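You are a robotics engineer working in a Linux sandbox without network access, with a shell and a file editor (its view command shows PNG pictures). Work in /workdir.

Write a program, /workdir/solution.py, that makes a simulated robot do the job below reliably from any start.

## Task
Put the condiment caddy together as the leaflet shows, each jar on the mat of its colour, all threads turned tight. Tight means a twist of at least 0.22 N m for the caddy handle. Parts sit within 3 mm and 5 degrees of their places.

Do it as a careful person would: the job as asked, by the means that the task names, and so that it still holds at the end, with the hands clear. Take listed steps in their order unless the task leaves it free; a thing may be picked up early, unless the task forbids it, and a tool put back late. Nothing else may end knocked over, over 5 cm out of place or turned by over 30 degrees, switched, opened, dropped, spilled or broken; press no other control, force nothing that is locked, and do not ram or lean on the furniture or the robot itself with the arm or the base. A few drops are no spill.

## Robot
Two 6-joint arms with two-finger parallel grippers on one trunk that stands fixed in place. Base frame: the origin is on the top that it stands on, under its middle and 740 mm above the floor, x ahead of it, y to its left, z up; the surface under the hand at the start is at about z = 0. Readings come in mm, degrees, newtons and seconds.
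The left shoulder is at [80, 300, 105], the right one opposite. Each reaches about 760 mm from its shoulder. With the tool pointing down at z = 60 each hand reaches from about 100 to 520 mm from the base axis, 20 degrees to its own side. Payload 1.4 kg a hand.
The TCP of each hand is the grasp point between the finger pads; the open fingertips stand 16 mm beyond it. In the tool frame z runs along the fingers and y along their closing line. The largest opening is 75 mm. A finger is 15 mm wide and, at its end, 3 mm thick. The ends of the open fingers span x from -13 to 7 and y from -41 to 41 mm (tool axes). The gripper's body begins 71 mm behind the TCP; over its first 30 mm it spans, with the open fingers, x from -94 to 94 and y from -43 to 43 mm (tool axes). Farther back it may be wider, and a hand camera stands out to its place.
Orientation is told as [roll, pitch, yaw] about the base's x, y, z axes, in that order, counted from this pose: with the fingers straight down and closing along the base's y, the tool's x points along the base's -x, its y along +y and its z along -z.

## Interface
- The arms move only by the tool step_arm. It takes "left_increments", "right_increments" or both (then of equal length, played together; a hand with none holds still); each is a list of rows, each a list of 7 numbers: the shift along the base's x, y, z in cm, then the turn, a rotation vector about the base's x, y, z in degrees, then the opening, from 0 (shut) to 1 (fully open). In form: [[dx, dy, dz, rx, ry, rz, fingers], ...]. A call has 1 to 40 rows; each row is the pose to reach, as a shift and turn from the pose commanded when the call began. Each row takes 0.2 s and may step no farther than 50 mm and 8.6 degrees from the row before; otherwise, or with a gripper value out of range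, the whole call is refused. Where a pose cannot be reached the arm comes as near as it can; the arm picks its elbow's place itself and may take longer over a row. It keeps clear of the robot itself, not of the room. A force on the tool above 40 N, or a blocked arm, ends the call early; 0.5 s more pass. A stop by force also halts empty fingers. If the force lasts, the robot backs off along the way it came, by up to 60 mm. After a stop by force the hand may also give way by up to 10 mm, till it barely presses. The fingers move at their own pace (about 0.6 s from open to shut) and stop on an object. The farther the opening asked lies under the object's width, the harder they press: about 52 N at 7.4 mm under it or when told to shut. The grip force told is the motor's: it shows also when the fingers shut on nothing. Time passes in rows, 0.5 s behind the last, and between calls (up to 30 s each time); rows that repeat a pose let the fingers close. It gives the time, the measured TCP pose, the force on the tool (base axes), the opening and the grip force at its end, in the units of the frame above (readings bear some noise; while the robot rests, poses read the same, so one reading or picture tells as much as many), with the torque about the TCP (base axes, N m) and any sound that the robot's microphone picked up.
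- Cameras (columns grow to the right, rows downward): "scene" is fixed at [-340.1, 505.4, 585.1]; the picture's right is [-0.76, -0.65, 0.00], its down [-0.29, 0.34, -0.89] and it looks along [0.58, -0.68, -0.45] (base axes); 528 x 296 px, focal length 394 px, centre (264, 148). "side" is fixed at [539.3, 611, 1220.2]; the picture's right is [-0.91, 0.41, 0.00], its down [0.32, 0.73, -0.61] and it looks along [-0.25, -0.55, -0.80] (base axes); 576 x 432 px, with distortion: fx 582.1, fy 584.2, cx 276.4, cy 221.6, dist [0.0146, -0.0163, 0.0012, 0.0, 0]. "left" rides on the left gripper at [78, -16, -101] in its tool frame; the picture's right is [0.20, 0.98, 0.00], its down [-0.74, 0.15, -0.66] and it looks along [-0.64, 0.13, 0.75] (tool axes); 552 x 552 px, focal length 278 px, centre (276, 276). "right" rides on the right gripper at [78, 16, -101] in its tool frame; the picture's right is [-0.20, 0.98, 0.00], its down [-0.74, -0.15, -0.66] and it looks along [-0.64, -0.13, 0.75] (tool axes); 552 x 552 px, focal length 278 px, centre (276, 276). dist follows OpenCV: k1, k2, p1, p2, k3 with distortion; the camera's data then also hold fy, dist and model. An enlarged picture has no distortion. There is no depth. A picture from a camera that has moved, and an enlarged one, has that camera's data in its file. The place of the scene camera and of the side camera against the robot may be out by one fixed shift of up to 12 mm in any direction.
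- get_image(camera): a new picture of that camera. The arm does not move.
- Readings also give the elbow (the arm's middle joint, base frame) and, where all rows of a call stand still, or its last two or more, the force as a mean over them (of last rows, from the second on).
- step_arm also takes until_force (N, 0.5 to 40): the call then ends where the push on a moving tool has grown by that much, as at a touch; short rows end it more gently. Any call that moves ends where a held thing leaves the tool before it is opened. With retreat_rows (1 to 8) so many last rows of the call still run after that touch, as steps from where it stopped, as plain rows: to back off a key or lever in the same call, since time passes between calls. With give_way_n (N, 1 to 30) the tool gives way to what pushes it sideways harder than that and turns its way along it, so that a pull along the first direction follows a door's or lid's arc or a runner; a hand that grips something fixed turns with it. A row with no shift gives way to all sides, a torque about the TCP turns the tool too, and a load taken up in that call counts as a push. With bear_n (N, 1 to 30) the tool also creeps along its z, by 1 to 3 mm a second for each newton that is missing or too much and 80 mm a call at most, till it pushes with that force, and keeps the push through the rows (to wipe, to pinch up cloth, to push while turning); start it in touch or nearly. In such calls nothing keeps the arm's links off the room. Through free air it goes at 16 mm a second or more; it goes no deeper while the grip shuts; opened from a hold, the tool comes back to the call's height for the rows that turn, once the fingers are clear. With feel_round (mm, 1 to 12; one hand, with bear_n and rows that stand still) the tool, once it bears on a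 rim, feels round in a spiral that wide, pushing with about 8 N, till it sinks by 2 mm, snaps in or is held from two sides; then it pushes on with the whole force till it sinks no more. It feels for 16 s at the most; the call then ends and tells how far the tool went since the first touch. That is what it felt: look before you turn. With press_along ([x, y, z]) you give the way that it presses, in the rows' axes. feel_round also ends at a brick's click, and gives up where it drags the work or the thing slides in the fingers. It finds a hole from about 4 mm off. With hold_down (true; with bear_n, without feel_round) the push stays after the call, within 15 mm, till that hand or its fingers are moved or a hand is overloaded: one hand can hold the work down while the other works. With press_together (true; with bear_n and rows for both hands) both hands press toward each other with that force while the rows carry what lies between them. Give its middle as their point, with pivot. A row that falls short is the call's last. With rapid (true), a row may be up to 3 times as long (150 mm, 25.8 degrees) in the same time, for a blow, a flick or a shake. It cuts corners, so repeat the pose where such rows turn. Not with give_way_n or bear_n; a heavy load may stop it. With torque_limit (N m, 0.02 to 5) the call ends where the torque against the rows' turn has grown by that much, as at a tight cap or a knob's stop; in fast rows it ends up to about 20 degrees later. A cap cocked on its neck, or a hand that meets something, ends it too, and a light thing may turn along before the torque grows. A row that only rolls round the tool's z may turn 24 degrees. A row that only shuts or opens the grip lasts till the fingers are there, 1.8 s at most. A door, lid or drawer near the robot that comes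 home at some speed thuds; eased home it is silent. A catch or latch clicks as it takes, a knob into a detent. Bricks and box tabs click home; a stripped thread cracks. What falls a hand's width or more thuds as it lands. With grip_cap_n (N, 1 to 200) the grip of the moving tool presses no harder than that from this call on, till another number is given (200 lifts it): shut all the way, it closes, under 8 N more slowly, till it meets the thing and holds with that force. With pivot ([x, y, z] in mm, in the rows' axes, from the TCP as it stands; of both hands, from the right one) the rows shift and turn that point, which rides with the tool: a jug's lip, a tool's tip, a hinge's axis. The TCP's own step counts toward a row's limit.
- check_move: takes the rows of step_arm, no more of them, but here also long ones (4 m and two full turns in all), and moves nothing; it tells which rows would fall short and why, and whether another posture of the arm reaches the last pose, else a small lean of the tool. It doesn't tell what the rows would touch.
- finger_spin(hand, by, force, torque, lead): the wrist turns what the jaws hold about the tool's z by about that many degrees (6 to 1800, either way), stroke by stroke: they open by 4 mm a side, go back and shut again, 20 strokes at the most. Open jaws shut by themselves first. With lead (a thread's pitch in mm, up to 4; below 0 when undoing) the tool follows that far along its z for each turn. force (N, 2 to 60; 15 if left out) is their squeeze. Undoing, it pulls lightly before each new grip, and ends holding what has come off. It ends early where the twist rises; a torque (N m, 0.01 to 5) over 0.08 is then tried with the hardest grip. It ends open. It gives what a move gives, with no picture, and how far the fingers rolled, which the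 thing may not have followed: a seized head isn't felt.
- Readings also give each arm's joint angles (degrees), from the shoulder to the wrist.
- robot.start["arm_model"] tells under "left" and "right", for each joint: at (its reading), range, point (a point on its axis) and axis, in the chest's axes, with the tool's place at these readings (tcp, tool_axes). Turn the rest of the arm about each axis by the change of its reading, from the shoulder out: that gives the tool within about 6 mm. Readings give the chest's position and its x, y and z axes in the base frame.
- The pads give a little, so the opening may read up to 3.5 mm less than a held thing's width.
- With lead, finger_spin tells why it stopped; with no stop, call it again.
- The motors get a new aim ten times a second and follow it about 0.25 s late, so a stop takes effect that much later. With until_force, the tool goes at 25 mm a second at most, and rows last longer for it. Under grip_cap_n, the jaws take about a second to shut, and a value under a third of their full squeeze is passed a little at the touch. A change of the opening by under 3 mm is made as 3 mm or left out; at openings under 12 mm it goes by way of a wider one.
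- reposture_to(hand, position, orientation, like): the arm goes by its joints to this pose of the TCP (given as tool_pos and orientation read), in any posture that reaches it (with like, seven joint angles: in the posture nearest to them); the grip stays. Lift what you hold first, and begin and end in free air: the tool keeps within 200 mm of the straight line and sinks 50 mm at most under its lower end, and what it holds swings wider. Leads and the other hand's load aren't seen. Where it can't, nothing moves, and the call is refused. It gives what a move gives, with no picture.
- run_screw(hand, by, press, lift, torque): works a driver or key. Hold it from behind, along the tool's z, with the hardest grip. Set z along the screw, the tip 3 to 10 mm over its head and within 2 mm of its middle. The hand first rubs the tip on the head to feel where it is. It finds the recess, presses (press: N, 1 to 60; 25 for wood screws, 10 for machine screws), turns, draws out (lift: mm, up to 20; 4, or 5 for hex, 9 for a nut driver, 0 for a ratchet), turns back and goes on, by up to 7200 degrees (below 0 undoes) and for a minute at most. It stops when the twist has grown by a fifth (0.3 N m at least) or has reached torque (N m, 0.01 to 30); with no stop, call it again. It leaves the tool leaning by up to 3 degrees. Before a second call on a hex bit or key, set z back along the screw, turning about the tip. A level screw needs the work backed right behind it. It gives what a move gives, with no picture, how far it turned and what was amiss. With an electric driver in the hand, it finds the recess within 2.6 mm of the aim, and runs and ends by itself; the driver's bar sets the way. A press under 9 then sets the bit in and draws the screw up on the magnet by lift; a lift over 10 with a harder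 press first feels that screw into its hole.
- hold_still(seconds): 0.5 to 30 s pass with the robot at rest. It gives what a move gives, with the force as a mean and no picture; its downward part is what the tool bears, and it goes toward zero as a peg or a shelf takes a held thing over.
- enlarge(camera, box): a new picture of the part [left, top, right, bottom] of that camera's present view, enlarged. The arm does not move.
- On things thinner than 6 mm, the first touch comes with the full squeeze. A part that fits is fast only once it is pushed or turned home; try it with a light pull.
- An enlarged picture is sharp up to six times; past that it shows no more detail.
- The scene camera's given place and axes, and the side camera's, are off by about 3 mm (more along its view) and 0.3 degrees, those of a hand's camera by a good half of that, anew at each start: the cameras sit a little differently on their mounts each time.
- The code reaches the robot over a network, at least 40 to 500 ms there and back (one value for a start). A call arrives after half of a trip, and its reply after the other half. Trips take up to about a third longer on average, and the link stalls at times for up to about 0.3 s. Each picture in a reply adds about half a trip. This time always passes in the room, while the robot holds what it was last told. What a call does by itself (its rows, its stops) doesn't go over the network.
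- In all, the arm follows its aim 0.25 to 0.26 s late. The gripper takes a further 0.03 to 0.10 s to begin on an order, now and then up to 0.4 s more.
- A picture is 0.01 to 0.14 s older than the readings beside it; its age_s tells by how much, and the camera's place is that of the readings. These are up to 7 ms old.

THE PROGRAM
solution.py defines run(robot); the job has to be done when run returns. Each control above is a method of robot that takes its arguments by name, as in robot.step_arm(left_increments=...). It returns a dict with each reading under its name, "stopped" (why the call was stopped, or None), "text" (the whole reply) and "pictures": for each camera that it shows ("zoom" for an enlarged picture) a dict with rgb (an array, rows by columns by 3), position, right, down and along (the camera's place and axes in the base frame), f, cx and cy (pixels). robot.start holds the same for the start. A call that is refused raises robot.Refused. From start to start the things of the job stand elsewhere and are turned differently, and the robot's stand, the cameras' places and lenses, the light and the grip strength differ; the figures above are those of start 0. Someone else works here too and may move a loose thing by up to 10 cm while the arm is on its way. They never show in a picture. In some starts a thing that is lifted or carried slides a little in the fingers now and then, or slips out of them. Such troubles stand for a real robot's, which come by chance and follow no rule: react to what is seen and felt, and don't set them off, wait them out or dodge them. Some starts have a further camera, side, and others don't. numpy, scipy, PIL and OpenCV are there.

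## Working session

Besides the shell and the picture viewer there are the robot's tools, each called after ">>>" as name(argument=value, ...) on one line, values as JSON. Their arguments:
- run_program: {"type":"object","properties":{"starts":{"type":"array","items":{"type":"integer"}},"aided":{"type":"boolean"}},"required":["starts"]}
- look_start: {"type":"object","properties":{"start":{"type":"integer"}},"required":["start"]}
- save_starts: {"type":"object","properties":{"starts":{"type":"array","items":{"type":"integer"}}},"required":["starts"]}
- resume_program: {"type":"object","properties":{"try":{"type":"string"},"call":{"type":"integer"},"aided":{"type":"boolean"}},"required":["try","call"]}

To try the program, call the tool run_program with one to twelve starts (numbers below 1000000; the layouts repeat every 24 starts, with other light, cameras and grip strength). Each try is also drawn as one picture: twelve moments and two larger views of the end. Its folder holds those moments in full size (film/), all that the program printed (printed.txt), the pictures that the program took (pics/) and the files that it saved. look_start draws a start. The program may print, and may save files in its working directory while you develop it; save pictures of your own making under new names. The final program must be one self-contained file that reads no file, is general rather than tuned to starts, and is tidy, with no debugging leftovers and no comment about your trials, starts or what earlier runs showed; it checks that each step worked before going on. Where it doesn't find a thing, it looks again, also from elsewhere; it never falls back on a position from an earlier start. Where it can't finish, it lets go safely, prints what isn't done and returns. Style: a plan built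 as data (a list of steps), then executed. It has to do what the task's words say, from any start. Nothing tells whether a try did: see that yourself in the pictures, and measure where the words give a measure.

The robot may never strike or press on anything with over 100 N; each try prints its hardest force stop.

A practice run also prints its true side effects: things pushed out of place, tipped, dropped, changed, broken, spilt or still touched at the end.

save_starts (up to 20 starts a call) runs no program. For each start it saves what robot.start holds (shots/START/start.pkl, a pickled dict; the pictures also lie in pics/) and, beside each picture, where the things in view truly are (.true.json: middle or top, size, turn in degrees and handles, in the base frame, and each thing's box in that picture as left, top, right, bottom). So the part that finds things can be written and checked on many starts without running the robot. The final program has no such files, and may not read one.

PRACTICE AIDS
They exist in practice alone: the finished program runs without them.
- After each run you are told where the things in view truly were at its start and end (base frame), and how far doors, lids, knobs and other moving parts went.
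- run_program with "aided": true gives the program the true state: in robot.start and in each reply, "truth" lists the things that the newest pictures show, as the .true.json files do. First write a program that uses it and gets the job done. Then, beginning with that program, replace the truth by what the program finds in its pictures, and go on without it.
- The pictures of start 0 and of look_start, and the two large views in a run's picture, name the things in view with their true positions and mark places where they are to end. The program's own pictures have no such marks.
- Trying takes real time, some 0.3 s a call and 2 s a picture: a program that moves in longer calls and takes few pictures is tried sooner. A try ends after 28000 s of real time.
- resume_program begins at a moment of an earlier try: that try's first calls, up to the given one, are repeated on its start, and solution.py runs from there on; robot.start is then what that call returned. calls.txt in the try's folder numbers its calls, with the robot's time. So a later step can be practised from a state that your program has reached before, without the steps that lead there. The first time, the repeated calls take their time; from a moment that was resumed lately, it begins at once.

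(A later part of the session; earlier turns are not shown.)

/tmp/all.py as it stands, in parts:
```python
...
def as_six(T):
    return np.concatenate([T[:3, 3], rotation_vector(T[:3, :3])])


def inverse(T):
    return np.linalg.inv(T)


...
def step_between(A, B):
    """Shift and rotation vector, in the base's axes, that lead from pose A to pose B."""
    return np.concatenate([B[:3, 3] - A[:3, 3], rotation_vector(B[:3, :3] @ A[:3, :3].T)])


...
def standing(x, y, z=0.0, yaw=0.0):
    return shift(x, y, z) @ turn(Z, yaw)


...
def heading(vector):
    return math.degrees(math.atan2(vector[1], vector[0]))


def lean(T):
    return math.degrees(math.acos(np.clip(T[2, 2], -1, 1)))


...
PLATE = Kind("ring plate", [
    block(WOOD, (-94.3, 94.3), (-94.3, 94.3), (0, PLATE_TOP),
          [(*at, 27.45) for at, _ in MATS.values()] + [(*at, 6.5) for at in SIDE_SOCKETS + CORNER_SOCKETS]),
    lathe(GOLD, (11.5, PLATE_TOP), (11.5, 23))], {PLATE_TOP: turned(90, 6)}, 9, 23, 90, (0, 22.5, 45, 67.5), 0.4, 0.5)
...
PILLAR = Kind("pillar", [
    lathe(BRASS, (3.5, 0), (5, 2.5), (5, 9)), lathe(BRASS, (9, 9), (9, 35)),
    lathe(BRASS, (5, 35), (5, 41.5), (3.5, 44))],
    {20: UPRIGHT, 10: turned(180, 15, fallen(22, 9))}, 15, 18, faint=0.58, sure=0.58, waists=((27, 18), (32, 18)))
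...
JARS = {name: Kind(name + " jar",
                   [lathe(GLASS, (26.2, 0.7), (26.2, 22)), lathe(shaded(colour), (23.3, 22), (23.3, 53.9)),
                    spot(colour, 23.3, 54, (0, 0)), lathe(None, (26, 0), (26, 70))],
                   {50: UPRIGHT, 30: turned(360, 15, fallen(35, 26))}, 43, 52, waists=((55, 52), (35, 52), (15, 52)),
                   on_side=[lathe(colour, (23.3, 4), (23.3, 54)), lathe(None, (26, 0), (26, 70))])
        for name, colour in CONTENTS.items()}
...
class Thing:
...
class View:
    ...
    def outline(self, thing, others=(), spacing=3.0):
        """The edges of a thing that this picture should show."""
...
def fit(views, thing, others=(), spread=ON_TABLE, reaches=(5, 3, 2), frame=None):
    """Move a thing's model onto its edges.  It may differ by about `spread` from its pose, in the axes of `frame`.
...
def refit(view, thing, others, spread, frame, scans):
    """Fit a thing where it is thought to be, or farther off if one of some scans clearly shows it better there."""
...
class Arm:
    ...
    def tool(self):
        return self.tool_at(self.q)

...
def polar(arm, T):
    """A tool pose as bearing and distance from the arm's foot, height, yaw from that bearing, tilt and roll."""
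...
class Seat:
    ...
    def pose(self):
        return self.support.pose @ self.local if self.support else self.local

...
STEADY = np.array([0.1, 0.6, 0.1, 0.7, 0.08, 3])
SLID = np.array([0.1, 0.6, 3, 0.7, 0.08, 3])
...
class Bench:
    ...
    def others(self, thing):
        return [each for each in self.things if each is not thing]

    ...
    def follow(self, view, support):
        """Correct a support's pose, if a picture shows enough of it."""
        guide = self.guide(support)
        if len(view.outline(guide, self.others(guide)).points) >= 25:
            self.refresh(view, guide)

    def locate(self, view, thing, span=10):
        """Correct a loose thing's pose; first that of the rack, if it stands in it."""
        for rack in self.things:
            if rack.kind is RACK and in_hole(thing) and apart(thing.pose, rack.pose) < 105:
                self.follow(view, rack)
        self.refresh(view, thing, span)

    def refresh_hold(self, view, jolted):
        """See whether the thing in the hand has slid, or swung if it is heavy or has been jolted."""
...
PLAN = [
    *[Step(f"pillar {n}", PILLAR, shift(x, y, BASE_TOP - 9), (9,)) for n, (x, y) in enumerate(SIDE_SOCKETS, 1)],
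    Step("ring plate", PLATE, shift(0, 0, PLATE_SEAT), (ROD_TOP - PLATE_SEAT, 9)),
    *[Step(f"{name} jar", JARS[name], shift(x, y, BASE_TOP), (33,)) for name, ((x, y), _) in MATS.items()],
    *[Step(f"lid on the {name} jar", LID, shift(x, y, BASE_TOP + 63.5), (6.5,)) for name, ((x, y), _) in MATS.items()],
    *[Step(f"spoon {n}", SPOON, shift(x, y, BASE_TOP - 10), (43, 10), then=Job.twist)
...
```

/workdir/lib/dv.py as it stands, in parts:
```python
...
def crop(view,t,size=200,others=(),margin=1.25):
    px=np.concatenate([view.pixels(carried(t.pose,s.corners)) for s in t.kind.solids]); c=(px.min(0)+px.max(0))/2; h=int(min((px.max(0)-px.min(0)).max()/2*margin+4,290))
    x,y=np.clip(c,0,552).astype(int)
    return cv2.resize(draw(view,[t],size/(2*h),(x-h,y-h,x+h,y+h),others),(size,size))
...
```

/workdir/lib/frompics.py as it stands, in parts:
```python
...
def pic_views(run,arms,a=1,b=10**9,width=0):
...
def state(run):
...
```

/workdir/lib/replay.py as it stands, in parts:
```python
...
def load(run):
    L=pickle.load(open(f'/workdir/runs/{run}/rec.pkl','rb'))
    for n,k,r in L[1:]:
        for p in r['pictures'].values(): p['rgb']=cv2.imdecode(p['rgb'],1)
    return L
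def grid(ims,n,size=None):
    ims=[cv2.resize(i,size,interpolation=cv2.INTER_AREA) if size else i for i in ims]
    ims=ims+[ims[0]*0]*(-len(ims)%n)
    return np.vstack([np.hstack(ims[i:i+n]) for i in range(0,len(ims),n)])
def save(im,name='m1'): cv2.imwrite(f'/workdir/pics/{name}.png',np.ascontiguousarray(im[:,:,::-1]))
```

```bash
cd /workdir && cat src/c_vision*
```

```text
# ---------------------------------------------------------------- pictures

def tone(rgb):
    """Brightness (played down) and two colour ratios, which shadows leave alone."""
    red, green, blue = np.moveaxis(np.log(np.asarray(rgb, np.float32) + 5), -1, 0)
    return np.stack([0.25 * green, 1.5 * (red - green), green - blue], -1)


def evened(tones):
    """Take the light's strength and cast out of a picture, going by the bare table in it."""
    small = cv2.resize(tones, None, fx=0.125, fy=0.125, interpolation=cv2.INTER_AREA) - tone(TABLE)
    weights = np.exp(-np.square(small[..., 1:] / 0.1).sum(-1, keepdims=True))
    sums = np.dstack([small * weights, weights])
    sums = cv2.GaussianBlur(sums, (0, 0), 3) + 0.03 * sums.mean((0, 1))
    return tones - cv2.resize(sums[..., :3] / (sums[..., 3:] + 1e-4), tones.shape[1::-1])


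def sample(image, pixels):
    """An image's values at a table of (column, row) places."""
    return cv2.remap(image, (pixels - 0.5).astype(np.float32), None, cv2.INTER_LINEAR, borderMode=cv2.BORDER_REPLICATE)


def trace(pieces, eye, rays):
    """For each ray the number of the first piece that it meets (-1: none), and how far off that is."""
    first, depth = np.full(len(rays), -1), np.full(len(rays), np.inf)
    for number, (pose, solid) in enumerate(pieces):
        met = solid.hit((eye - pose[:3, 3]) @ pose[:3, :3], rays @ pose[:3, :3])
        first[met < depth] = number
        depth = np.minimum(depth, met)
    return first, depth


@dataclass
class Outline:
    """Points on a thing's edges (in its frame), their outward directions in a picture and the change of tone there."""
    points: np.ndarray
    normals: np.ndarray
    contrast: np.ndarray
    owners: np.ndarray
    share: float


class View:
    """A hand camera's picture, with the posture that it was taken in."""

    def __init__(self, arm, picture):
        self.arm, self.q = arm, arm.q
        axes, _, mirror = np.linalg.svd(np.array([picture["right"], picture["down"], picture["along"]], float).T)
        given = shift(picture["position"])
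        given[:3, :3] = axes @ mirror
        self.mount = inverse(arm.reading) @ given
        self.focal, self.centre = picture["f"], np.array([picture["cx"], picture["cy"]])
        self.rgb = cv2.GaussianBlur(np.ascontiguousarray(picture["rgb"], np.uint8), (0, 0), 0.6)
        self.tone = evened(tone(cv2.GaussianBlur(self.rgb.astype(np.float32), (0, 0), 0.7)))
        self.clear = np.zeros(self.rgb.shape[:2], np.uint8)
        self.clear[4:-4, 4:-4] = 1
        self.camera = self.mount
        for solid in hand_solids(round(arm.width), arm.side)[:-1]:
            hull = cv2.convexHull(self.pixels(solid.corners).astype(np.int32))
            cv2.fillConvexPoly(self.clear, hull, 0)
            cv2.polylines(self.clear, [hull], True, 0, 7)
        self.camera = self.camera_with(arm.errors)

    def camera_with(self, errors):
        return true_tool(self.arm.side, errors, self.q) @ self.mount @ nudge(errors[14:])

    def local(self, points):
        return (points - self.camera[:3, 3]) @ self.camera[:3, :3]

    def pixels(self, points):
        local = self.local(points)
        return self.centre + self.focal * local[..., :2] / np.maximum(local[..., 2:], 20)

    def rays(self, pixels):
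        return unit(np.c_[(pixels - self.centre) / self.focal, np.ones(len(pixels))]) @ self.camera[:3, :3].T

    def shows(self, points):
        return (sample(self.clear, self.pixels(points)[None])[0] > 0) & (self.local(points)[:, 2] > 20)

    def outline(self, thing, others=(), spacing=3.0):
        """The edges of a thing that this picture should show."""
        pieces = [piece for each in (thing, *others) for piece in each.pieces() if piece[1].colour]
        points, normals, owners = [], [], []
        for number, solid in enumerate(solid for _, solid in thing.pieces() if solid.colour):
            flat = self.pixels(carried(thing.pose, solid.corners)).astype(np.float32)
            loops = [(solid.corners[cv2.convexHull(flat, returnPoints=False)[:, 0]], 1)]
            loops += [(circle(radius, z, at), -1) for *at, radius in solid.bores for z in solid.corners[[0, -1], 2]]
            for loop, outward in loops:
                loop = np.r_[loop, loop[:1]]
                flat = self.pixels(carried(thing.pose, loop))
                runs = np.diff(flat, axis=0)
                way = np.r_[0, np.cumsum(np.linalg.norm(runs, axis=1) + 1e-6)]
                count = int(np.clip(way[-1] / spacing, 8, 100))
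                marks = (np.arange(count) + 0.5) * way[-1] / count
                outward *= np.sign(cv2.contourArea(flat.astype(np.float32), True))
                points.append(np.array([np.interp(marks, way, column) for column in loop.T]).T)
                normals.append(unit(runs[np.searchsorted(way, marks) - 1])[:, ::-1] * (outward, -outward))
                owners += [number] * count
        points, normals = np.concatenate(points), np.concatenate(normals)
        places = carried(thing.pose, points)
        pixels, eye = self.pixels(places), self.camera[:3, 3]
        inner, _ = trace(pieces, eye, self.rays(pixels - 0.7 * normals))
        outer, depth = trace(pieces, eye, self.rays(pixels + 1.5 * normals))
        tones = tone([solid.colour for _, solid in pieces] + [TABLE])
        contrast = tones[inner] - tones[outer]
        kept = ((inner == owners) & (depth > np.linalg.norm(places - eye, axis=1) - 5)
                & (np.linalg.norm(contrast, axis=1) > 0.12))
        shown = kept & self.shows(places)
        return Outline(points[shown], normals[shown], contrast[shown], inner[shown], shown.sum() / max(kept.sum(), 1))

    def response(self, outline, pixels, reach=1.5):
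        """How well the change of tone at these places (..., point, 2) agrees with an outline's, from 0 to 1."""
        outward = reach * outline.normals
        change = sample(self.tone, pixels - outward) - sample(self.tone, pixels + outward)
        along = (change * unit(outline.contrast)).sum(-1)
        return along / (np.abs(along) + 0.35 * np.linalg.norm(outline.contrast, axis=1))

    def edges(self, outline, pose, reach):
        """The edge nearest each point of an outline: where it is, and how clearly it shows."""
        pixels = self.pixels(carried(pose, outline.points))
        offsets = np.arange(-reach, reach + 0.1, 0.5)
        response = self.response(outline, pixels + offsets[:, None, None] * outline.normals)
        best = np.argmax(response * (1 - 0.25 * (offsets[:, None] / reach) ** 2), axis=0)
        pixels = pixels + offsets[best, None] * outline.normals
        offsets = np.arange(-2, 2.1, 0.5)
        profile = sample(self.rgb, pixels + offsets[:, None, None] * outline.normals).astype(float)
        slope = np.maximum((np.diff(profile, axis=0) * unit(profile[-1] - profile[0])).sum(-1), 1e-3) ** 2
        pixels = pixels + ((offsets[1:] - 0.25) @ slope / slope.sum(0))[:, None] * outline.normals
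        return pixels, np.clip((response.max(0) - 0.2) / 0.3, 0, 1)


# ---------------------------------------------------------------- fitting a thing to pictures

ON_TABLE = np.array([20, 20, 1.0, 0.3, 0.3, 10])
ASKEW = np.array([20, 20, 8, 12, 12, 10])
SPUN = np.array([1, 1, 0.3, 4, 4, 10])
ANYHOW = np.array([40, 40, 40, 6, 6, 10])
EDGE_ERROR, SWELL = 1.5, 0.7
FREEDOMS = ("x", "y", "z", "roll", "pitch", "yaw")


@dataclass
class Fit:
    pose: np.ndarray
    quality: float
    information: np.ndarray


def fit(views, thing, others=(), spread=ON_TABLE, reaches=(5, 3, 2), frame=None):
    """Move a thing's model onto its edges.  It may differ by about `spread` from its pose, in the axes of `frame`.

    All edges together may lie about SWELL pixels outside the outline without that moving the model.
    """
    frame = shift(thing.pose[:3, 3]) if frame is None else frame
    pose = thing.pose
    prior = np.diag(1.0 / np.square(spread))
    if thing.kind.spin == ROUND:
        axis = pose[:3, 2] @ frame[:3, :3]
        prior[3:, 3:] += 100 * np.outer(axis, axis)
    swell = 0.0
    for reach in reaches:
        found = []
        for view in views:
            outline = view.outline(Thing(thing.kind, pose), others)
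            if len(outline.points) >= 8:
                found.append((view, outline, *view.edges(outline, pose, reach)))
        if not found:
            return Fit(thing.pose, 0.0, prior)
        clearness = np.concatenate([each[3] for each in found])
        for scale in np.array([1, 0.7, 0.5, 0.4]) * reach:
            misses, slopes = map(np.concatenate, zip(*(edge_misses(*each[:3], pose, frame) for each in found)))
            weights = clearness / (1 + ((misses - swell) / scale) ** 2) ** 2 / EDGE_ERROR ** 2
            shares = weights / (weights.sum() + SWELL ** -2)
            weighted = (slopes - shares @ slopes) * weights[:, None]
            information = weighted.T @ slopes + prior
            moved = as_six(inverse(frame) @ pose @ inverse(thing.pose) @ frame)
            step = np.linalg.solve(information, misses @ weighted - prior @ moved)
            swell = np.clip(shares @ (misses - slopes @ step), -SWELL, SWELL)
            pose = frame @ nudge(moved + step) @ inverse(frame) @ thing.pose
    return Fit(pose, float(np.mean(clearness * (np.abs(misses - swell) < 1.3))), information)


def edge_misses(view, outline, edges, pose, frame):
    """How far (px) the edges lie outside the outline, and how the outline follows a shift and turn in a frame."""
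    places = carried(pose, outline.points)
    local = view.local(places)
    outward = np.c_[outline.normals, -(outline.normals * local[:, :2]).sum(1) / local[:, 2]]
    outward = view.focal * outward / local[:, 2:] @ view.camera[:3, :3].T @ frame[:3, :3]
    levers = carried(inverse(frame), places)
    return (((edges - view.pixels(places)) * outline.normals).sum(1),
            np.c_[outward, np.radians(np.cross(levers, outward))])


def moves_over(**spans):
    """All shifts and turns that some values for x, y, z, roll, pitch and yaw make up."""
    return np.array(list(itertools.product(*(spans.get(name, [0]) for name in FREEDOMS))), float)


def scan(views, thing, others, frame, moves, reach=1.5):
    """How well a thing's outline agrees with pictures at best, and at which pose, among shifts and turns in a frame."""
    poses = frame @ np.array([nudge(move) for move in moves]) @ inverse(frame) @ thing.pose
    agreement = -3e-3 * np.linalg.norm(moves, axis=1)
    for view in views:
        outline = view.outline(thing, others, 4.0)
        if len(outline.points):
            places = outline.points @ poses[:, :3, :3].transpose(0, 2, 1) + poses[:, None, :3, 3]
            agreement += view.response(outline, view.pixels(places), reach).mean(1) / len(views)
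    return agreement.max(), poses[agreement.argmax()]


def refit(view, thing, others, spread, frame, scans):
    """Fit a thing where it is thought to be, or farther off if one of some scans clearly shows it better there."""
    best = fit([view], thing, others, spread, (3, 2), frame)
    for spans in scans:
        if best.quality < 0.85:
            _, guess = scan([view], Thing(thing.kind, best.pose), others, frame, moves_over(**spans))
            far = fit([view], Thing(thing.kind, guess), others, spread, (3, 2), frame)
            best = far if far.quality > best.quality + 0.12 else best
    return best


# ---------------------------------------------------------------- searching the table

TABLE_AREA = np.array([[-20.0, -860.0], [700.0, 860.0]])


def plan_view(views, level, cell, known):
    """The tones that the pictures show on a level plane, with the known things taken out; NaN where none shows it."""
    above = [carried(pose, solid.corners) for thing in known for pose, solid in thing.pieces()]
    above = [np.maximum(corners, (-np.inf, -np.inf, level)) for corners in above if corners[:, 2].max() > level - 2]
    xs, ys = (np.arange(low, high, cell) for low, high in TABLE_AREA.T)
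    places = np.stack(np.meshgrid(xs, ys, [level], indexing="ij"), -1)[:, :, 0]
    layers = []
    for view in views:
        pixels, clear = view.pixels(places), view.clear.copy()
        for corners in above:
            if view.local(corners)[:, 2].max() > 20:
                cv2.fillConvexPoly(clear, cv2.convexHull(view.pixels(corners).astype(np.int32)), 0)
        steep = unit(view.camera[:3, 3] - places)[..., 2] > 0.55
        shown = (sample(clear, pixels) > 0) & steep & (view.local(places)[..., 2] > 20)
        layers.append(np.where(shown[..., None], sample(view.tone, pixels), np.nan))
    layers = np.sort(layers, axis=0)
    count = np.isfinite(layers).sum(0, keepdims=True)
    plan = (np.take_along_axis(layers, (count - 1) // 2, 0) + np.take_along_axis(layers, count // 2, 0))[0] / 2
    for corners in above:
        cells = ((corners[:, :2] - TABLE_AREA[0]) / cell).round().astype(np.int32)
        cv2.fillConvexPoly(plan, cv2.convexHull(cells[:, ::-1]), tone(TABLE).tolist())
    return plan


@functools.lru_cache(None)
def stencils(kind, level, cell):
    """For each resting pose of a kind: where its colours, and the table around it, lie as seen from above."""
    size = np.linalg.norm(Thing(kind, kind.rests[level][0]).corners()[:, :2], axis=1).max()
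    ticks = np.arange(-(size // cell) - 5, size // cell + 6) * cell
    rays = unit(np.array([(x, y, -2e4) for x in ticks for y in ticks]))
    result = []
    for rest in kind.rests[level]:
        pieces = [piece for piece in Thing(kind, rest).pieces() if piece[1].colour]
        first = trace(pieces, 2e4 * Z, rays)[0].reshape(len(ticks), -1)
        masks = {TABLE: cv2.dilate(np.float32(first >= 0), np.ones((9, 9))) * (first < 0)}
        for number, (_, solid) in enumerate(pieces):
            masks[solid.colour] = masks.get(solid.colour, 0) + np.float32(first == number)
        masks = {colour: mask / math.sqrt(mask.sum()) for colour, mask in masks.items() if mask.sum() >= 6}
        total = sum(mask.sum() for mask in masks.values())
        result.append({colour: mask / total for colour, mask in masks.items()})
    return result


def sightings(views, kind, level, known, floor=0.0, least=0.3):
    """The poses that a kind of thing may have on a floor, as seen from above; the likeliest first."""
    cell = 6.0 if kind in (BASE, LEAFLET) else 3.0
    plan = plan_view(views, floor + level, cell, known)
    margin = len(stencils(kind, level, cell)[0][TABLE]) // 2
    size = [fft.next_fast_len(length + margin, True) for length in plan.shape[:2]]
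    likeness = {}
    for colour in set().union(*stencils(kind, level, cell)) - {TABLE}:
        misfit = np.square(plan - tone(colour)).sum(-1) / max(np.square(tone(colour) - tone(TABLE)).sum(), 0.06)
        likeness[colour] = np.clip(1 - misfit, 0, 1)
    likeness[TABLE] = 0.6 * (1 - np.max(list(likeness.values()), axis=0))
    spectra = {colour: fft.rfft2(np.nan_to_num(each, nan=0.2), size) for colour, each in likeness.items()}
    products = (sum(spectra[colour] * fft.rfft2(mask[::-1, ::-1], size) for colour, mask in masks.items())
                for masks in stencils(kind, level, cell))
    scores = np.array([fft.irfft2(product, size)[margin:, margin:] for product in products])
    best = scores.max(0)
    spacing = max(24, 0.5 * margin * cell)
    while best.max() > least:
        row, column = np.unravel_index(best.argmax(), best.shape)
        x, y = TABLE_AREA[0] + cell * np.array([row, column])
        yield shift(x, y, floor) @ kind.rests[level][scores[:, row, column].argmax()]
        cv2.circle(best, (int(column), int(row)), int(spacing / cell), 0, -1)
```

```bash
cd /workdir && cat lib/t18.py lib/t15.py lib/frompics.py lib/planv.py o.sh; ls runs 2>/dev/null | tail -20; ls
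```

```text
from frompics import *
run='034_start18'; j=state(run); arm=j.arms[0]
V=pic_views(run,j.arms,int(sys.argv[1]),380,50); ims=[]
for v in V:
    im=cv2.resize(v.rgb[130:350,190:370],None,fx=1.45,fy=1.45,interpolation=cv2.INTER_CUBIC); cv2.putText(im,str(v.n),(2,13),0,.5,(255,0,0),1); ims.append(im); print(v.n,v.tool[:3,3],polar(arm,v.tool)[3:])
save(grid(ims,6))
from frompics import *
run='034_start15'; j=state(run); B=j.caddy[0].pose
j.things=[t for t in j.things if t.kind is not PILLAR]
for s in PLAN[:3]:
    t=Thing(PILLAR,B@s.seat); j.things.append(t); j.caddy.append(t)
N=sorted(int(f.split('/')[-1].split('_')[0]) for f in glob.glob(f'/workdir/runs/{run}/pics/*.png'))
V=pic_views(run,j.arms,N[-11],N[-1])
for a in j.arms: a.q=parked(a)
R=candidates(V,j.guesses(V,PILLAR,[Thing(PILLAR,B@PLAN[3].seat)]),j.things,True); print([(round(m,2),t.middle(),t.pose[:3,2]) for m,t in R[:4]])
t=R[0][1]; j.things.append(t); save(grid([crop(v,t,260,j.others(t),3) for v in best_views(V,t,j.others(t),6)],6))
pickle.dump([(x.kind.name,x.pose) for x in j.things],open('/workdir/cases/wedge15.st','wb'))
print(carried(inverse(B),t.middle()),(inverse(B)@t.pose)[:3,2])
for arm in j.arms:
    space=Space(arm,j.others(t),j.other(arm),parked(j.other(arm))); best=[]
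    for hold,width,poses in grasps(t,ANY_TILT,True):
        tool=poses[0]@inverse(hold); q=arm.solve(tool)
        if q is not None: best.append((min(space.clearance(q,opening_for(width))),best_stance(space,[tool],opening_for(width),TAKE_RISE)[0],width,*polar(arm,tool)[3:]))
    best.sort(reverse=True); print(arm.name,len(best),np.array(best[:5]))
from offplan import *
st0=pickle.load(open('/workdir/shots/0/start.pkl','rb'))
MOUNT={'left':nudge(np.array([77.2,-16.5,-101.7,-34.35,-27.95,74.7])),'right':nudge(np.array([78.1,16.4,-101.2,-29.5,-36.3,96.85]))}
def pic_views(run,arms,a=1,b=10**9,width=0):
    F=sorted((int(f.split('/')[-1].split('_')[0]),f) for f in glob.glob(f'/workdir/runs/{run}/pics/*.png')); V=[]
    for n,f in F:
        if a<=n<=b:
            name=f[:-4].split('_')[-1]; d=json.load(open(f[:-4]+'.json')); d['rgb']=cv2.imread(f)[:,:,::-1]; arm=arms[name=='right']
            u,_,vt=np.linalg.svd(np.array([d['right'],d['down'],d['along']]).T); g=shift(d['position']); g[:3,:3]=u@vt
            arm.reading=g@inverse(MOUNT[name]); arm.q=backward(arm.side,arm.reading); arm.width=width
            v=View(arm,d); v.n=n; v.tool=arm.tool; V.append(v)
    return V
def state(run):
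    import os
    f=f'/workdir/cases/state_{run}.st'; j=Job(Fake(st0))
    if not os.path.exists(f):
        V=pic_views(run,j.arms,1,90)[:32]
        recs=[base_record(v,r) for v in V[:20] for r in [base_in(v)] if r]; B=calibrate(j.arms,recs)
        for v in V: v.camera=v.camera_with(v.arm.errors)
        recs+=[base_record(v,r) for v in V[20:] for r in [base_in(v,B)] if r]; B=calibrate(j.arms,recs)
        for v in V: v.camera=v.camera_with(v.arm.errors)
        j.things=[Thing(BASE,B)]; j.caddy=list(j.things); A=j.add_missing(V,STOCK); print(run,[(t.kind.name[:5],round(m,2)) for m,t,_ in A],flush=True)
        pickle.dump(([a.errors for a in j.arms],[(t.kind.name,t.pose) for t in j.things]),open(f,'wb'))
    E,T=pickle.load(open(f,'rb')); j=job_from(st0,T)
    for a,e in zip(j.arms,E): a.errors=e
    return j
if __name__=='__main__':
    for s in sys.argv[1:]:
        j=state(f'034_start{s}'); print(s,[(t.kind.name[:5],t.middle()[:2].round().tolist()) for t in j.things]); dry(j)
from frompics import *
S.TABLE_AREA[:]=[[-300,-1000],[850,1000]]
ims=[]
for run in ['034_start14','034_start16','034_start17','034_start19','034_start15','035_start18']:
    if run[:3]=='035': arms,V,L=views_new(run,70)
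    else: j=state(run); V=pic_views(run,j.arms,1,90)[:20]
    p=plan_view(V,0,4.0,[]); g=np.exp(p[...,0]*4); im=np.nan_to_num(np.dstack([g*np.exp(p[...,1]/1.5),g,g*np.exp(-p[...,2])])-5).clip(0,255).astype(np.uint8)
    im=np.ascontiguousarray(im)
    for x in (-100,0,700): cv2.line(im,(0,(x+300)//4),(999,(x+300)//4),(255,0,0),1)
    for y in (-860,860): cv2.line(im,((y+1000)//4,0),((y+1000)//4,999),(255,0,0),1)
    ims.append(im[::-1,::-1])
cv2.imwrite('/workdir/pics/m1.png',np.vstack([np.hstack(ims[:3]),np.hstack(ims[3:])])[:,:,::-1])
#!/bin/bash
# offline script runner
cd /workdir; PYTHONPATH=$PYTHONPATH:/workdir/lib timeout ${T:-550} python3 "$@"
032_start124
032_start125
032_start126
032_start129
032_start130
032_start131
033_start126
033_start145
033_start146
033_start148
033_start151
033_start152
034_start12
034_start14
034_start15
034_start16
034_start17
034_start18
034_start19
035_start18
__pycache__
bak
both.sh
build.sh
cal1.py
cal2.py
cal3.py
cases
dev
exp.py
jarcases.pkl
lib
o.sh
pics
runs
shots
solution.py
src
start0
tr.py
```

```bash
cd /workdir && cat lib/offplan.py lib/dv.py lib/ed.py lib/arcs.py dev/rec.py dev/full.py dev/t2.py; cat runs/034_start18/printed.txt; grep -n "" runs/034_start18/calls.txt | head -5
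```

```text
import sys; sys.path.insert(0,'/workdir/lib')
from dv import *
def job_from(start,things):
    j=Job(Fake(start)); j.things=[Thing(KINDS[k],p) for k,p in things]; j.caddy=[j.things[0]]
    for a in j.arms: a.q=parked(a)
    return j
def dry(j,steps=None,routes=True):
    tot=time.time()
    for step in steps or PLAN:
        for n in range(4):
            seat=Seat(j.caddy[0],step.seat,step.rims,ROUND if step.then else step.kind.spin,bool(step.then)); t=time.time()
            try: c=j.choose(step,seat)
            except Trouble as e: print('  !!',step.text,e); break
            a=c.arm; tk=c.take@inverse(c.hold); pt=c.seat.pose@inverse(c.hold); t1=time.time()-t; t=time.time(); note=''
            if routes:
                try:
                    j.other(a).q=parked(j.other(a)); a.opening=a.width=c.width+13
                    q=a.solve_leaning(raised(tk,58)); route(j.space(a),q); a.q=a.solve(raised(tk,28)); a.load=c.thing; a.hold=c.hold; a.opening=a.width=c.width
                    q=a.solve_leaning(raised(pt,c.seat.rims[0]+24)); route(j.space(a),q)
                except Trouble as e: note='!! '+str(e)
                a.load=None; q=a.solve_leaning(raised(pt,60)); a.q=q if q is not None else a.solve_leaning(raised(pt,38))
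            home=c.seat.support is j.caddy[0]
            print('  ',step.text[:16].ljust(16),a.name[0],'%.1f'%c.cost,polar(a,tk)[[1,3,4]].round(),polar(a,pt)[[1,3,4]].round(),'' if home else f'spot {c.seat.pose[:2,3].round()}','%.1fs %.1fs'%(t1,time.time()-t),note,flush=True)
            c.thing.pose=c.seat.pose
            if home: j.caddy.append(c.thing); break
    print('  total %.0fs'%(time.time()-tot))
import sys,pickle,json,time; sys.path.insert(0,'/workdir/lib')
import glob
from replay import *
import types
S=types.ModuleType('S'); sys.modules['S']=S
exec(compile(''.join(open(f).read() for f in sorted(glob.glob('/workdir/src/*.py'))),'/tmp/all.py','exec'),S.__dict__)
open('/tmp/all.py','w').write(''.join(open(f).read() for f in sorted(glob.glob('/workdir/src/*.py'))))
globals().update({k:v for k,v in S.__dict__.items() if not k.startswith('__')})
np.set_printoptions(precision=1,suppress=True,linewidth=170)
def pad(e): return np.insert(e,12,[0,0]) if len(e)==18 else e
class Fake:
    def __init__(s,start): s.start=start
def views_of(run):
    L=load(run); r=Fake(L[0][2]); arms={n:Arm(r,n) for n in SIDES}; V=[]
    for n,k,rep in L[1:]:
        if 'left_tool_pos' in rep:
            for a in arms.values(): a.read(rep)
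        for c,p in rep['pictures'].items():
            if c in arms: V.append(View(arms[c],p))
    return arms,V,L
def draw(view,items,scale=1,box=None,others=(),mask=False):
    im=np.clip(view.rgb,0,255).astype(np.uint8)
    if mask: im=(im*(0.75+0.25*view.clear[...,None])).astype(np.uint8); im[...,2]=np.where(view.clear<1,np.minimum(im[...,2].astype(int)+40,255),im[...,2])
    x0,y0,x1,y1=box or (0,0,552,552)
    im=cv2.resize(np.pad(im,((300,300),(300,300),(0,0)))[y0+300:y1+300,x0+300:x1+300],None,fx=scale,fy=scale,interpolation=cv2.INTER_CUBIC)
    for t in items:
        o=view.outline(t,[x for x in list(items)+list(others) if x is not t])
        for p in (view.pixels(carried(t.pose,o.points))-(x0,y0))*scale: cv2.circle(im,(int(p[0]),int(p[1])),1 if scale>2 else 0,(255,0,255) if scale>1 else (0,0,255),-1)
    return im
def crop(view,t,size=200,others=(),margin=1.25):
    px=np.concatenate([view.pixels(carried(t.pose,s.corners)) for s in t.kind.solids]); c=(px.min(0)+px.max(0))/2; h=int(min((px.max(0)-px.min(0)).max()/2*margin+4,290))
    x,y=np.clip(c,0,552).astype(int)
    return cv2.resize(draw(view,[t],size/(2*h),(x-h,y-h,x+h,y+h),others),(size,size))
def truth_of(st):
    out=[]
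    for c in ('side','scene','left','right'):
        try: th=json.load(open(f'/workdir/shots/{st}/pics/000_{c}.true.json'))['things']
        except Exception: continue
        for t in th:
            if not any(t['centre']==o['centre'] for o in out): out.append(t)
    return out
def near_truth(tr,t):
    c=carried(t.pose,np.concatenate([s.corners for s in t.kind.solids])); c=(c.min(0)+c.max(0))/2
    o=min(tr,key=lambda o:np.hypot(*(c[:2]-o['centre'][:2]))); d=c[:2]-o['centre'][:2]
    return f"{o['name'][:14]} {d}" if np.hypot(*d)<25 else f'? {c[:2]}'
def calibrated(run):
    arms,V,L=views_of(run); arms=list(arms.values())
    import os
    f=f'/tmp/cal_{run}.pkl'
    if not os.path.exists(f):
        recs=[base_record(v,r) for v in V for r in [base_in(v)] if r]
        B=calibrate(arms,recs); pickle.dump((B,[a.errors for a in arms]),open(f,'wb'))
    B,E=pickle.load(open(f,'rb'))
    for a,e in zip(arms,E): a.errors=e
    for v in V: v.camera=v.camera_with(v.arm.errors)
    return arms,V,Thing(BASE,B)
KINDS={k.name:k for k in [BASE,PLATE,RACK,HANDLE,LID,PILLAR,SPOON,LEAFLET,*JARS.values()]}
_cache={}
def fit_view(run,i):
    if run not in _cache: _cache[run]=(pickle.load(open(f'/workdir/runs/{run}/rec.pkl','rb')),pickle.load(open(f'/workdir/runs/{run}/fits.pkl','rb')))
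    L,F=_cache[run]; f=F[i]; n=f['n']; p=dict(L[n][2]['pictures'][f['arm']]); p['rgb']=cv2.imdecode(p['rgb'],1)[:,:,::-1]
    while 'left_tool_pos' not in L[n][2]: n-=1
    a=Arm(Fake(L[n][2]),f['arm']); v=View(a,p); v.camera=f['camera']; v.tool=f['tool']
    return v,Thing(KINDS[f['kind']],f['pose']),[Thing(KINDS[k],p) for k,p in f['others']],f
def show_fits(run,ids,size=330,cols=5,margin=1.3):
    ims=[]
    for i in ids:
        v,t,o,f=fit_view(run,i); im=crop(v,t,size,o,margin); cv2.putText(im,f"{i} q{f['q']:.2f}",(3,14),0,.5,(0,255,255)); ims.append(im)
    save(grid(ims,cols))

def views_new(run,upto=10**9):
    L=pickle.load(open(f'/workdir/runs/{run}/rec.pkl','rb')); r=Fake(L[min(L)][2]); arms={n:Arm(r,n) for n in SIDES}; V=[]
    sn=pickle.load(open(f'/workdir/runs/{run}/snaps.pkl','rb'))
    if sn:
        for a,s in zip(arms.values(),pickle.loads(sn[min(sn)])['arms']): a.errors=pad(s['errors'])
    for n in sorted(L)[1:]:
        if n>upto: break
        rep=L[n][2]
        if 'left_tool_pos' in rep:
            for a in arms.values(): a.read(rep)
        for c,p in rep['pictures'].items():
            if c in arms: v=View(arms[c],{**p,'rgb':cv2.imdecode(p['rgb'],1)[:,:,::-1]}); v.n=n; v.tool=arms[c].tool; V.append(v)
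    return arms,V,L
def snap_things(run,n=None):
    sn=pickle.load(open(f'/workdir/runs/{run}/snaps.pkl','rb')); d=pickle.loads(sn[n or min(sn)])
    return [Thing(KINDS[k],p) for k,p in d['things']]
def rectified(view,pose,ur=(-20,20),vr=(0,130),s=6,facing=True,step=5):
    """the plane through a thing's axis"""
    up=pose[:3,2]; u=pose[:3,0]
    if facing: u=unit(np.cross(pose[:3,3]-view.camera[:3,3],up))
    us,vs=np.meshgrid(np.arange(ur[0],ur[1],1/s),np.arange(vr[1],vr[0],-1/s))
    im=np.clip(cv2.remap(view.rgb,(view.pixels(pose[:3,3]+us[...,None]*u+vs[...,None]*up)-0.5).astype(np.float32),None,cv2.INTER_CUBIC),0,255).astype(np.uint8); g=im.copy()
    for a in range(int(np.ceil(ur[0]/step))*step,ur[1],step):
        x=int(round((a-ur[0])*s)); cv2.line(g,(x,0),(x,9999),(0,0,255),1)
    for a in range(int(np.ceil(vr[0]/step))*step,vr[1],step):
        y=int(round((vr[1]-a)*s)); cv2.line(g,(0,y),(9999,y),(0,0,255),1)
        if a%(2*step)==0: cv2.putText(im,str(a),(0,y-2),0,0.4,(255,0,0),1)
    return cv2.addWeighted(im,0.8,g,0.2,0)
def pics(run,ns):
    L=pickle.load(open(f'/workdir/runs/{run}/rec.pkl','rb'))
    return [cv2.imdecode(p['rgb'],1)[:,:,::-1] for n in ns for p in L[n][2]['pictures'].values()]
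def sub(f,a,b):
    f='/workdir/src/'+f if '/' not in f else f
    s=open(f).read(); assert s.count(a)>=1,(f,a); open(f,'w').write(s.replace(a,b))
from dv import *
st=pickle.load(open('/workdir/shots/0/start.pkl','rb'))
def job_at(run,label):
    sn=pickle.load(open(f'/workdir/runs/{run}/snaps.pkl','rb'))
    d=[d for d in map(pickle.loads,sn.values()) if d['label']==label][0]
    j=Job(Fake(st)); j.things=[Thing(KINDS[k],p) for k,p in d['things']]; j.caddy=[j.things[i] for i in d['caddy']]
    for a,s in zip(j.arms,d['arms']): a.__dict__.update(s); a.load=None; a.failures=[]
    return j
if __name__=='__main__':
  for run in ['032_start131','032_start129','033_start146','033_start152'][int(sys.argv[1])::2]:
    j=job_at(run,'handle'); B=j.caddy[0].pose; print(run,B[:2,3],heading(B[:3,0]))
    for sp in [t for t in j.caddy if t.kind is SPOON]:
        P=B@shift(*(inverse(B)@sp.pose)[:3,3]); print('  spoon',P[:2,3],'amiss %.0f'%wrapped(heading(sp.pose[:3,0])-heading(B[:3,0])))
        for arm in j.arms:
            space=Space(arm,j.others(sp),j.other(arm),parked(j.other(arm)))
            for tilt in (0,10,20,30,40,50):
                row=''
                for yaw in range(0,360,5):
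                    q=arm.solve(P@gripping(88,yaw,tilt),3); row+='#' if q is not None and space.clearance(q,40)[0]>3 else '|' if yaw%90==0 else '.'
                if '#' in row and abs(wrapped(heading(sp.pose[:3,0])-heading(B[:3,0])))>4: print('     ',arm.name[0],'%2d'%tilt,row)


# ---- dev only
import pickle, time, traceback, os, sys
np.set_printoptions(precision=1, suppress=True, linewidth=170)
EV=[]; REC=[None]; JOB=[None]
def ev(*a, show=False):
    s=f'[{REC[0].n}] '+' '.join(str(x) for x in a); EV.append(s)
    if show: print(s)
KINDS={k.name:k for k in [BASE,PLATE,RACK,HANDLE,LID,PILLAR,SPOON,LEAFLET,*JARS.values()]}
SEENT=[]
def watch(truth):
    held=[a.load.pose[:2,3] for a in (JOB[0].arms if JOB[0] else []) if a.load]
    for t in truth or []:
        c=np.array(t['centre'],float)
        if not any(n==t['name'] and np.linalg.norm(c-p)<8 for n,p in SEENT):
            if sum(n==t['name'] for n,p in SEENT)>=(4 if t['name'] in('brass pillar','jar lid','condiment spoon') else 1) and not any(np.linalg.norm(c[:2]-h)<45 for h in held): ev('TRUTHMOVE',t['name'],c,t.get('tilt'))
            SEENT.append((t['name'],c))
_ji=Job.__init__
def _j(s,r):
    _ji(s,r); JOB[0]=s
Job.__init__=_j
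class Rec:
    def __init__(s, robot, n=0):
        s.r=robot; s.start=robot.start; s.Refused=robot.Refused; s.log={n:('start',{},robot.start)}; s.n=n; s.fits=[]; REC[0]=s; s.truth=robot.start.get('truth'); s.snaps={}; s.t=0; s.spent=0
    def __getattr__(s,name):
        def f(**k):
            s.n+=1; t=time.time()
            r=getattr(s.r,name)(**k); s.spent+=time.time()-t
            c=dict(r); c['pictures']={n:{**p,'rgb':cv2.imencode('.jpg',p['rgb'][:,:,::-1],[1,97,cv2.IMWRITE_JPEG_SAMPLING_FACTOR,cv2.IMWRITE_JPEG_SAMPLING_FACTOR_444])[1]} for n,p in r.get('pictures',{}).items()}
            watch(r.get('truth')); s.truth=r.get('truth') or s.truth; s.t=r.get('t',s.t)
            s.log[s.n]=(name,k,c); s.last=r
            if r.get('stopped') or 'sound' in r['text'] or 'reach' in r['text']: ev('NOTE',r.get('stopped'),[l for l in r['text'].split('\n') if not l.startswith(('left','right','chest','t:'))],show=bool(r.get('stopped')) and len(k)==1)
            return r
        return f
    def dump(s):
        pickle.dump(s.log,open('rec.pkl','wb')); pickle.dump(s.fits,open('fits.pkl','wb')); pickle.dump(s.snaps,open('snaps.pkl','wb')); open('log.txt','w').write('\n'.join(EV)+'\n')
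def snap(job,label):
    ix=lambda t: job.things.index(t) if t in job.things else None
    REC[0].snaps[REC[0].n]=pickle.dumps(dict(label=label,things=[(t.kind.name,t.pose) for t in job.things],caddy=[ix(t) for t in job.caddy],
        arms=[{**{k:v for k,v in a.__dict__.items() if k not in('robot','load')},'load':ix(a.load)} for a in job.arms]))
    ev('SNAP',label,'t=%.0f'%REC[0].t)
def restore(robot,run,n):
    d=pickle.loads(pickle.load(open(f'/workdir/runs/{run}/snaps.pkl','rb'))[n]); start=robot.start
    robot=Rec(robot,n); robot.start=pickle.load(open('/workdir/shots/0/start.pkl','rb')); job=Job(robot); JOB[0]=job
    job.things=[Thing(KINDS[k],p) for k,p in d['things']]; job.caddy=[job.things[i] for i in d['caddy']]; job.placed={p.text:t for t in job.caddy[1:] for p in PLAN if p.kind is t.kind and apart(t.pose,job.caddy[0].pose@p.seat)<10}
    for a,s in zip(job.arms,d['arms']):
        a.__dict__.update(s); a.errors=np.insert(a.errors,12,[0,0]) if len(a.errors)==18 else a.errors; a.load=None if s['load'] is None else job.things[s['load']]
        if 'left_tool_pos' in start: a.read(start)
    return robot,job,d['label']
TN={'ring plate':'ring plate','pillar':'brass pillar','lid':'jar lid','spoon':'condiment spoon','base':'caddy base','red jar':'chilli flake jar','white jar':'sugar jar','brown jar':'fish sauce jar'}
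def vs_truth(kind,pose):
    tr=[t for t in REC[0].truth or [] if t['name']==TN.get(kind.name)]
    if not tr: return ''
    c=carried(pose,np.concatenate([s.corners for s in kind.solids])); c=(c.min(0)+c.max(0))/2
    o=min(tr,key=lambda o:np.linalg.norm(c-o['centre'])); d=c-o['centre']
    return f"err {d} tilt {o['tilt']}"+(f" yaw {wrapped(heading(pose[:3,0])-o['yaw'],kind.spin):.0f}" if kind.spin!=ROUND else '') if np.linalg.norm(d)<40 else 'err ?'
_vi=View.__init__
def _view(s,arm,p):
    _vi(s,arm,p); s.n=REC[0].n; s.width=arm.width
View.__init__=_view
_refit=refit; QUIET=[True]
def refit(v,thing,others,spread,fr,spans):
    r=_refit(v,thing,others,spread,fr,spans); held=thing is v.arm.load
    REC[0].fits.append(dict(n=v.n,arm=v.arm.name,camera=v.camera,kind=thing.kind.name,prior=thing.pose,pose=r.pose,q=r.quality,held=held,tool=v.arm.tool_at(v.q),others=[(o.kind.name,o.pose) for o in others]))
    ev(f'  fit#{len(REC[0].fits)-1}',thing.kind.name,'held' if held else '','q%.2f'%r.quality,'moved',as_six(inverse(fr)@r.pose@inverse(thing.pose)@fr),'at',r.pose[:3,3],vs_truth(thing.kind,r.pose))
    return r
_rh=Bench.refresh_hold
def _r(s,v,j):
    a=v.arm; h=a.hold; p=a.load.pose; _rh(s,v,j); EV[-1]+=' | '+('taken' if np.allclose(a.load.pose,REC[0].fits[-1]['pose']) else f'STEADY {step_between(p,a.load.pose)} '+vs_truth(a.load.kind,a.load.pose))
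Bench.refresh_hold=_r
_play=Arm.play
def _p(s,joints,openings=None,**o):
    r=_play(s,joints,openings,**o)
    if not QUIET[0] or r:
        ev('   ',s.name[0],len(joints),'rows',o or '','at',s.tool[:3,3],'miss',step_between(s.tool_at(joints[-1]),s.tool),'F',s.force,'T',np.array(REC[0].last[s.name+'_wrist_torque'])*100,'w%.1f'%s.width,r or '')
    return r
Arm.play=_p
_choose=Job.choose
def _c(s,step,seat):
    c=_choose(s,step,seat); a=c.arm
    ev('CARRY',step.text,'' if c.thing.kind is step.kind else 'AWAY '+c.thing.kind.name,a.name[0],'%.1f'%c.cost,c.take[:2,3].round(),polar(a,c.take@inverse(c.hold))[[1,3,4,5]].round(),polar(a,c.seat.pose@inverse(c.hold))[[1,3,4,5]].round(),'' if c.seat.support is s.caddy[0] else f'spot {c.seat.pose[:2,3].round()}')
    return c
Job.choose=_c
_cand=candidates
def candidates(views,guesses,known,askew=False):
    t=time.process_time(); r=_cand(views,guesses,known,askew); out=[]; seen=[]
    for m,x in r:
        if all(np.linalg.norm(x.middle()-p)>8 for p in seen) and len(out)<6: seen.append(x.middle()); out.append('%.2f%s l%d'%(m,x.middle().round().astype(int),lean(x.pose)))
    if guesses: ev('cand',guesses[0].kind.name,len(views),'v',len(guesses),'g %.0fs'%(time.process_time()-t),*out)
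    return r
_lf=Bench.look_for
def _l(s,views,*a,**k):
    before=list(s.things); r=_lf(s,views,*a,**k); ev('stock',len(views),'views; missing',[k.name for k in STOCK if s.missing(k)],'gone',[t.kind.name for t in before if t not in s.things])
    for t in s.things:
        if t not in before: ev('   +',t.kind.name,t.middle(),round(heading(t.pose[:3,0])),round(lean(t.pose)),vs_truth(t.kind,t.pose))
    return r
Bench.look_for=_l
_sh=Bench.shown
def _s(s,views,t,fixed=False):
    r=_sh(s,views,t,fixed)
    if fixed or t in s.caddy: ev('shown',t.kind.name,t.pose[:3,3],'%.2f'%r)
    return r
Bench.shown=_s
_ti=Trouble.__init__
def _tr(s,*a):
    _ti(s,*a); ev('TROUBLE',*a)
Trouble.__init__=_tr
_do=Job.do
def _d(s,step):
    QUIET[0]=False; snap(s,step.text); return _do(s,step)
Job.do=_d
_ci=Crank.__init__
def _cr(s,*a):
    _ci(s,*a); ev('CRANK',s.low,s.high)
Crank.__init__=_cr
_put=Job.put
def _pt(s,arm,seat):
    _put(s,arm,seat); snap(s,'put')
Job.put=_pt
def guarded(robot,f):
    t=time.time(); c=time.process_time()
    try: f()
    except Exception: ev(traceback.format_exc()[-(60 if "SystemError" in traceback.format_exc() else 500):],show=True)
    ev('END real %.0f calls %.0f cpu %.0f sim %.0f'%(time.time()-t,robot.spent,time.process_time()-c,robot.t),show=True); robot.dump()
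_run=run
def run(robot):
    robot=Rec(robot)
    guarded(robot,lambda:_run(robot))
def run(robot):
    robot,job,label=restore(robot,'014_start0',320)
    def f():
        for step in PLAN[-5:]: job.do(step)
        for a in job.arms: job.park(a)
    guarded(robot,f)
brown jar: the brown jar is not where it should be; looking again
white jar: the white jar does not go in; looking again
white jar: no white jar is seen; looking again
white jar: the fingers do not get round the white jar; looking again
white jar: no white jar is seen; looking again
white jar: no white jar is seen; looking again
white jar: no white jar is seen; looking again
lid on the white jar: the lid is not where it should be; looking again
The caddy is put together.
1:1 2.6 s step_arm
2:2 6.7 s step_arm
3:3 9.3 s step_arm
4:4 13.3 s step_arm
5:5 19.8 s step_arm
```

```bash
cd /workdir && cat > lib/t18b.py <<'E'
from frompics import *
run='034_start18'; j=state(run); arm=j.arms[0]; B=j.caddy[0].pose
jar=[t for t in j.things if t.kind is JARS['white']][0]
j.things=[t for t in j.things if t.kind not in (PILLAR,PLATE,JARS['green'],JARS['brown'],JARS['red'])]
for s in PLAN[:8]:
    t=Thing(s.kind,B@s.seat); j.things.append(t); j.caddy.append(t)
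V=pic_views(run,j.arms,295,350,50); print(jar.pose[:3,3],(B@PLAN[8].seat)[:3,3])
for v in V: print(v.n,v.arm.name,v.tool[:3,3],polar(arm,v.tool)[3:])
E
./o.sh lib/t18b.py; ls runs/034_start18/pics | sed -n '150,200p' | tr '\n' ' '
```

```text
[131.1 462.9   3.6] [251.4 175.9  22. ]
299 left [241.8 262.2 145. ] [0.7 9.7 0.2]
301 left [129.5 462.3 121. ] [8.  0.2 0.1]
304 left [130.4 462.5  60.4] [ 8.7  0.  -0.1]
307 left [130.5 461.2  86. ] [ 8.9 -0.3 -0.1]
309 left [253.3 173.7 136.1] [ 7.3  0.  -0.2]
311 left [248.5 175.3 122.7] [ 8.  -0.4  0.8]
318 left [249.  176.8 111.6] [ 9.1 -0.1  0.4]
324 left [251.7 175.6 111.8] [ 6.4 -1.1  0.4]
330 left [247.1 177.3 114.1] [ 7.7 -0.1  0.6]
338 left [252.3 175.5 112.3] [7.  2.4 0.8]
347 left [252.6 177.6 109.3] [7.1 2.8 0.3]
163_right.png 165_right.json 165_right.png 168_right.json 168_right.png 173_right.json 173_right.png 177_left.json 177_left.png 180_left.json 180_left.png 183_left.json 183_left.png 185_left.json 185_left.png 187_left.json 187_left.png 193_left.json 193_left.png 195_left.json 195_left.png 198_left.json 198_left.png 201_left.json 201_left.png 204_left.json 204_left.png 206_left.json 206_left.png 212_left.json 212_left.png 214_left.json 214_left.png 217_left.json 217_left.png 222_left.json 222_left.png 224_left.json 224_left.png 226_left.json 226_left.png 232_left.json 232_left.png 235_left.json 235_left.png 238_left.json 238_left.png 240_left.json 240_left.png 242_left.json 242_left.png 
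```

```bash
cd /workdir && cat >> lib/t18b.py <<'E'
def at(v):
    arm.q=v.q; arm.width=50
    if arm.load: arm.load.pose=arm.tool@arm.hold
D={v.n:v for v in V}; ims=[]
for n in (301,304):
    at(D[n]); j.locate(D[n],jar); print(n,jar.pose[:3,3])
jar.pose=standing(*jar.pose[:3,3],heading(arm.tool[:3,1])-90)
arm.load=jar; arm.hold=inverse(arm.tool)@jar.pose; print('hold',as_six(arm.hold)[:3])
for n in (307,309,311,318,324,330,338,347):
    v=D[n]; at(v); tool=arm.tool; frame=standing(*tool[:3,3],heading(tool[:3,1])-90); others=j.others(jar)
    steady=fit([v],jar,others,STEADY,(3,2),frame); moved=refit(v,jar,others,SLID,frame,[dict(z=range(-27,8))])
    print(n,'steady %.2f'%steady.quality,step_between(jar.pose,steady.pose),'moved %.2f'%moved.quality,step_between(jar.pose,moved.pose),len(v.outline(jar,others).points))
    ims.append(crop(v,Thing(jar.kind,steady.pose),330,others,1.5))
    j.refresh_hold(v,n>311); print('   hold',as_six(arm.hold)[:3],'jar',jar.pose[:3,3],lean(jar.pose))
    if n>307:
        try: j.follow(v,j.caddy[0]); print('   base',j.caddy[0].pose[:3,3])
        except Trouble as e: print(e)
save(grid(ims,4))
E
./o.sh lib/t18b.py | tail -32
```

```text
311 left [248.5 175.3 122.7] [ 8.  -0.4  0.8]
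318 left [249.  176.8 111.6] [ 9.1 -0.1  0.4]
324 left [251.7 175.6 111.8] [ 6.4 -1.1  0.4]
330 left [247.1 177.3 114.1] [ 7.7 -0.1  0.6]
338 left [252.3 175.5 112.3] [7.  2.4 0.8]
347 left [252.6 177.6 109.3] [7.1 2.8 0.3]
301 [131.2 461.2   3.2]
304 [131.5 461.7   2.4]
hold [ 0.5 -1.2 58.1]
307 steady 0.75 [-0.9  0.3  0.   0.1  0.3 -0. ] moved 0.76 [-0.8  0.2  1.   0.1  0.3 -0. ] 99
   hold [ 0.4 -0.3 58.1] jar [130.7 460.5  27.9] 0.34194574461340144
309 steady 0.43 [ 0.   0.1 -0.   0.  -0.   0. ] moved 0.43 [ 0.   0.1  0.   0.  -0.   0. ] 97
   hold [ 0.4 -0.2 58.1] jar [252.8 173.5  78. ] 0.17424346469172458
   base [290.8 223.1   1.3]
311 steady 0.41 [-0. -0.  0. -0.  0.  0.] moved 0.58 [-0.1 -0.2  9.  -0.1  0.   0. ] 97
   hold [ 0.4 -0.2 49.1] jar [248.  176.   73.6] 1.1209707273169656
   base [291.  223.1   1.5]
318 steady 0.56 [ 0.   0.1  0.   0.1 -0.   0. ] moved 0.56 [ 0.   0.1  0.1  0.1 -0.   0. ] 92
   hold [ 2.7 -0.5 48.1] jar [246.4 177.7  63.5] 3.0852176574301513
   base [290.3 224.2   1.8]
324 steady 0.56 [ 0.  0.  0. -0. -0.  0.] moved 0.56 [-0.  -0.1  0.4 -0.1  0.   0. ] 92
   hold [ 2.6 -0.5 48.1] jar [248.4 177.1  63.8] 4.022418247546985
   base [290.4 223.3   1.7]
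330 steady 0.86 [-0.  -0.1 -0.  -0.1  0.   0. ] moved 0.86 [-0.  -0.1  0.  -0.1  0.   0. ] 92
   hold [ 2.6 -0.6 48.1] jar [244.6 178.4  66.1] 3.062096054012836
   base [289.6 223.8   1.8]
338 steady 0.55 [ 0.1  0.2  0.   0.1 -0.1 -0. ] moved 0.55 [ 0.1  0.2  0.   0.1 -0.  -0. ] 92
   hold [ 2.6 -0.4 48.1] jar [251.8 176.   64.2] 1.1315082209306775
   base [292.8 223.3   1.4]
347 steady 0.56 [-0.1 -0.3  0.  -0.2  0.1  0. ] moved 0.57 [-0.1 -0.3  0.2 -0.3  0.1  0. ] 92
   hold [ 2.6 -0.7 48.1] jar [252.2 177.3  61.1] 0.2996204226053
   base [293.7 223.8   2. ]
```

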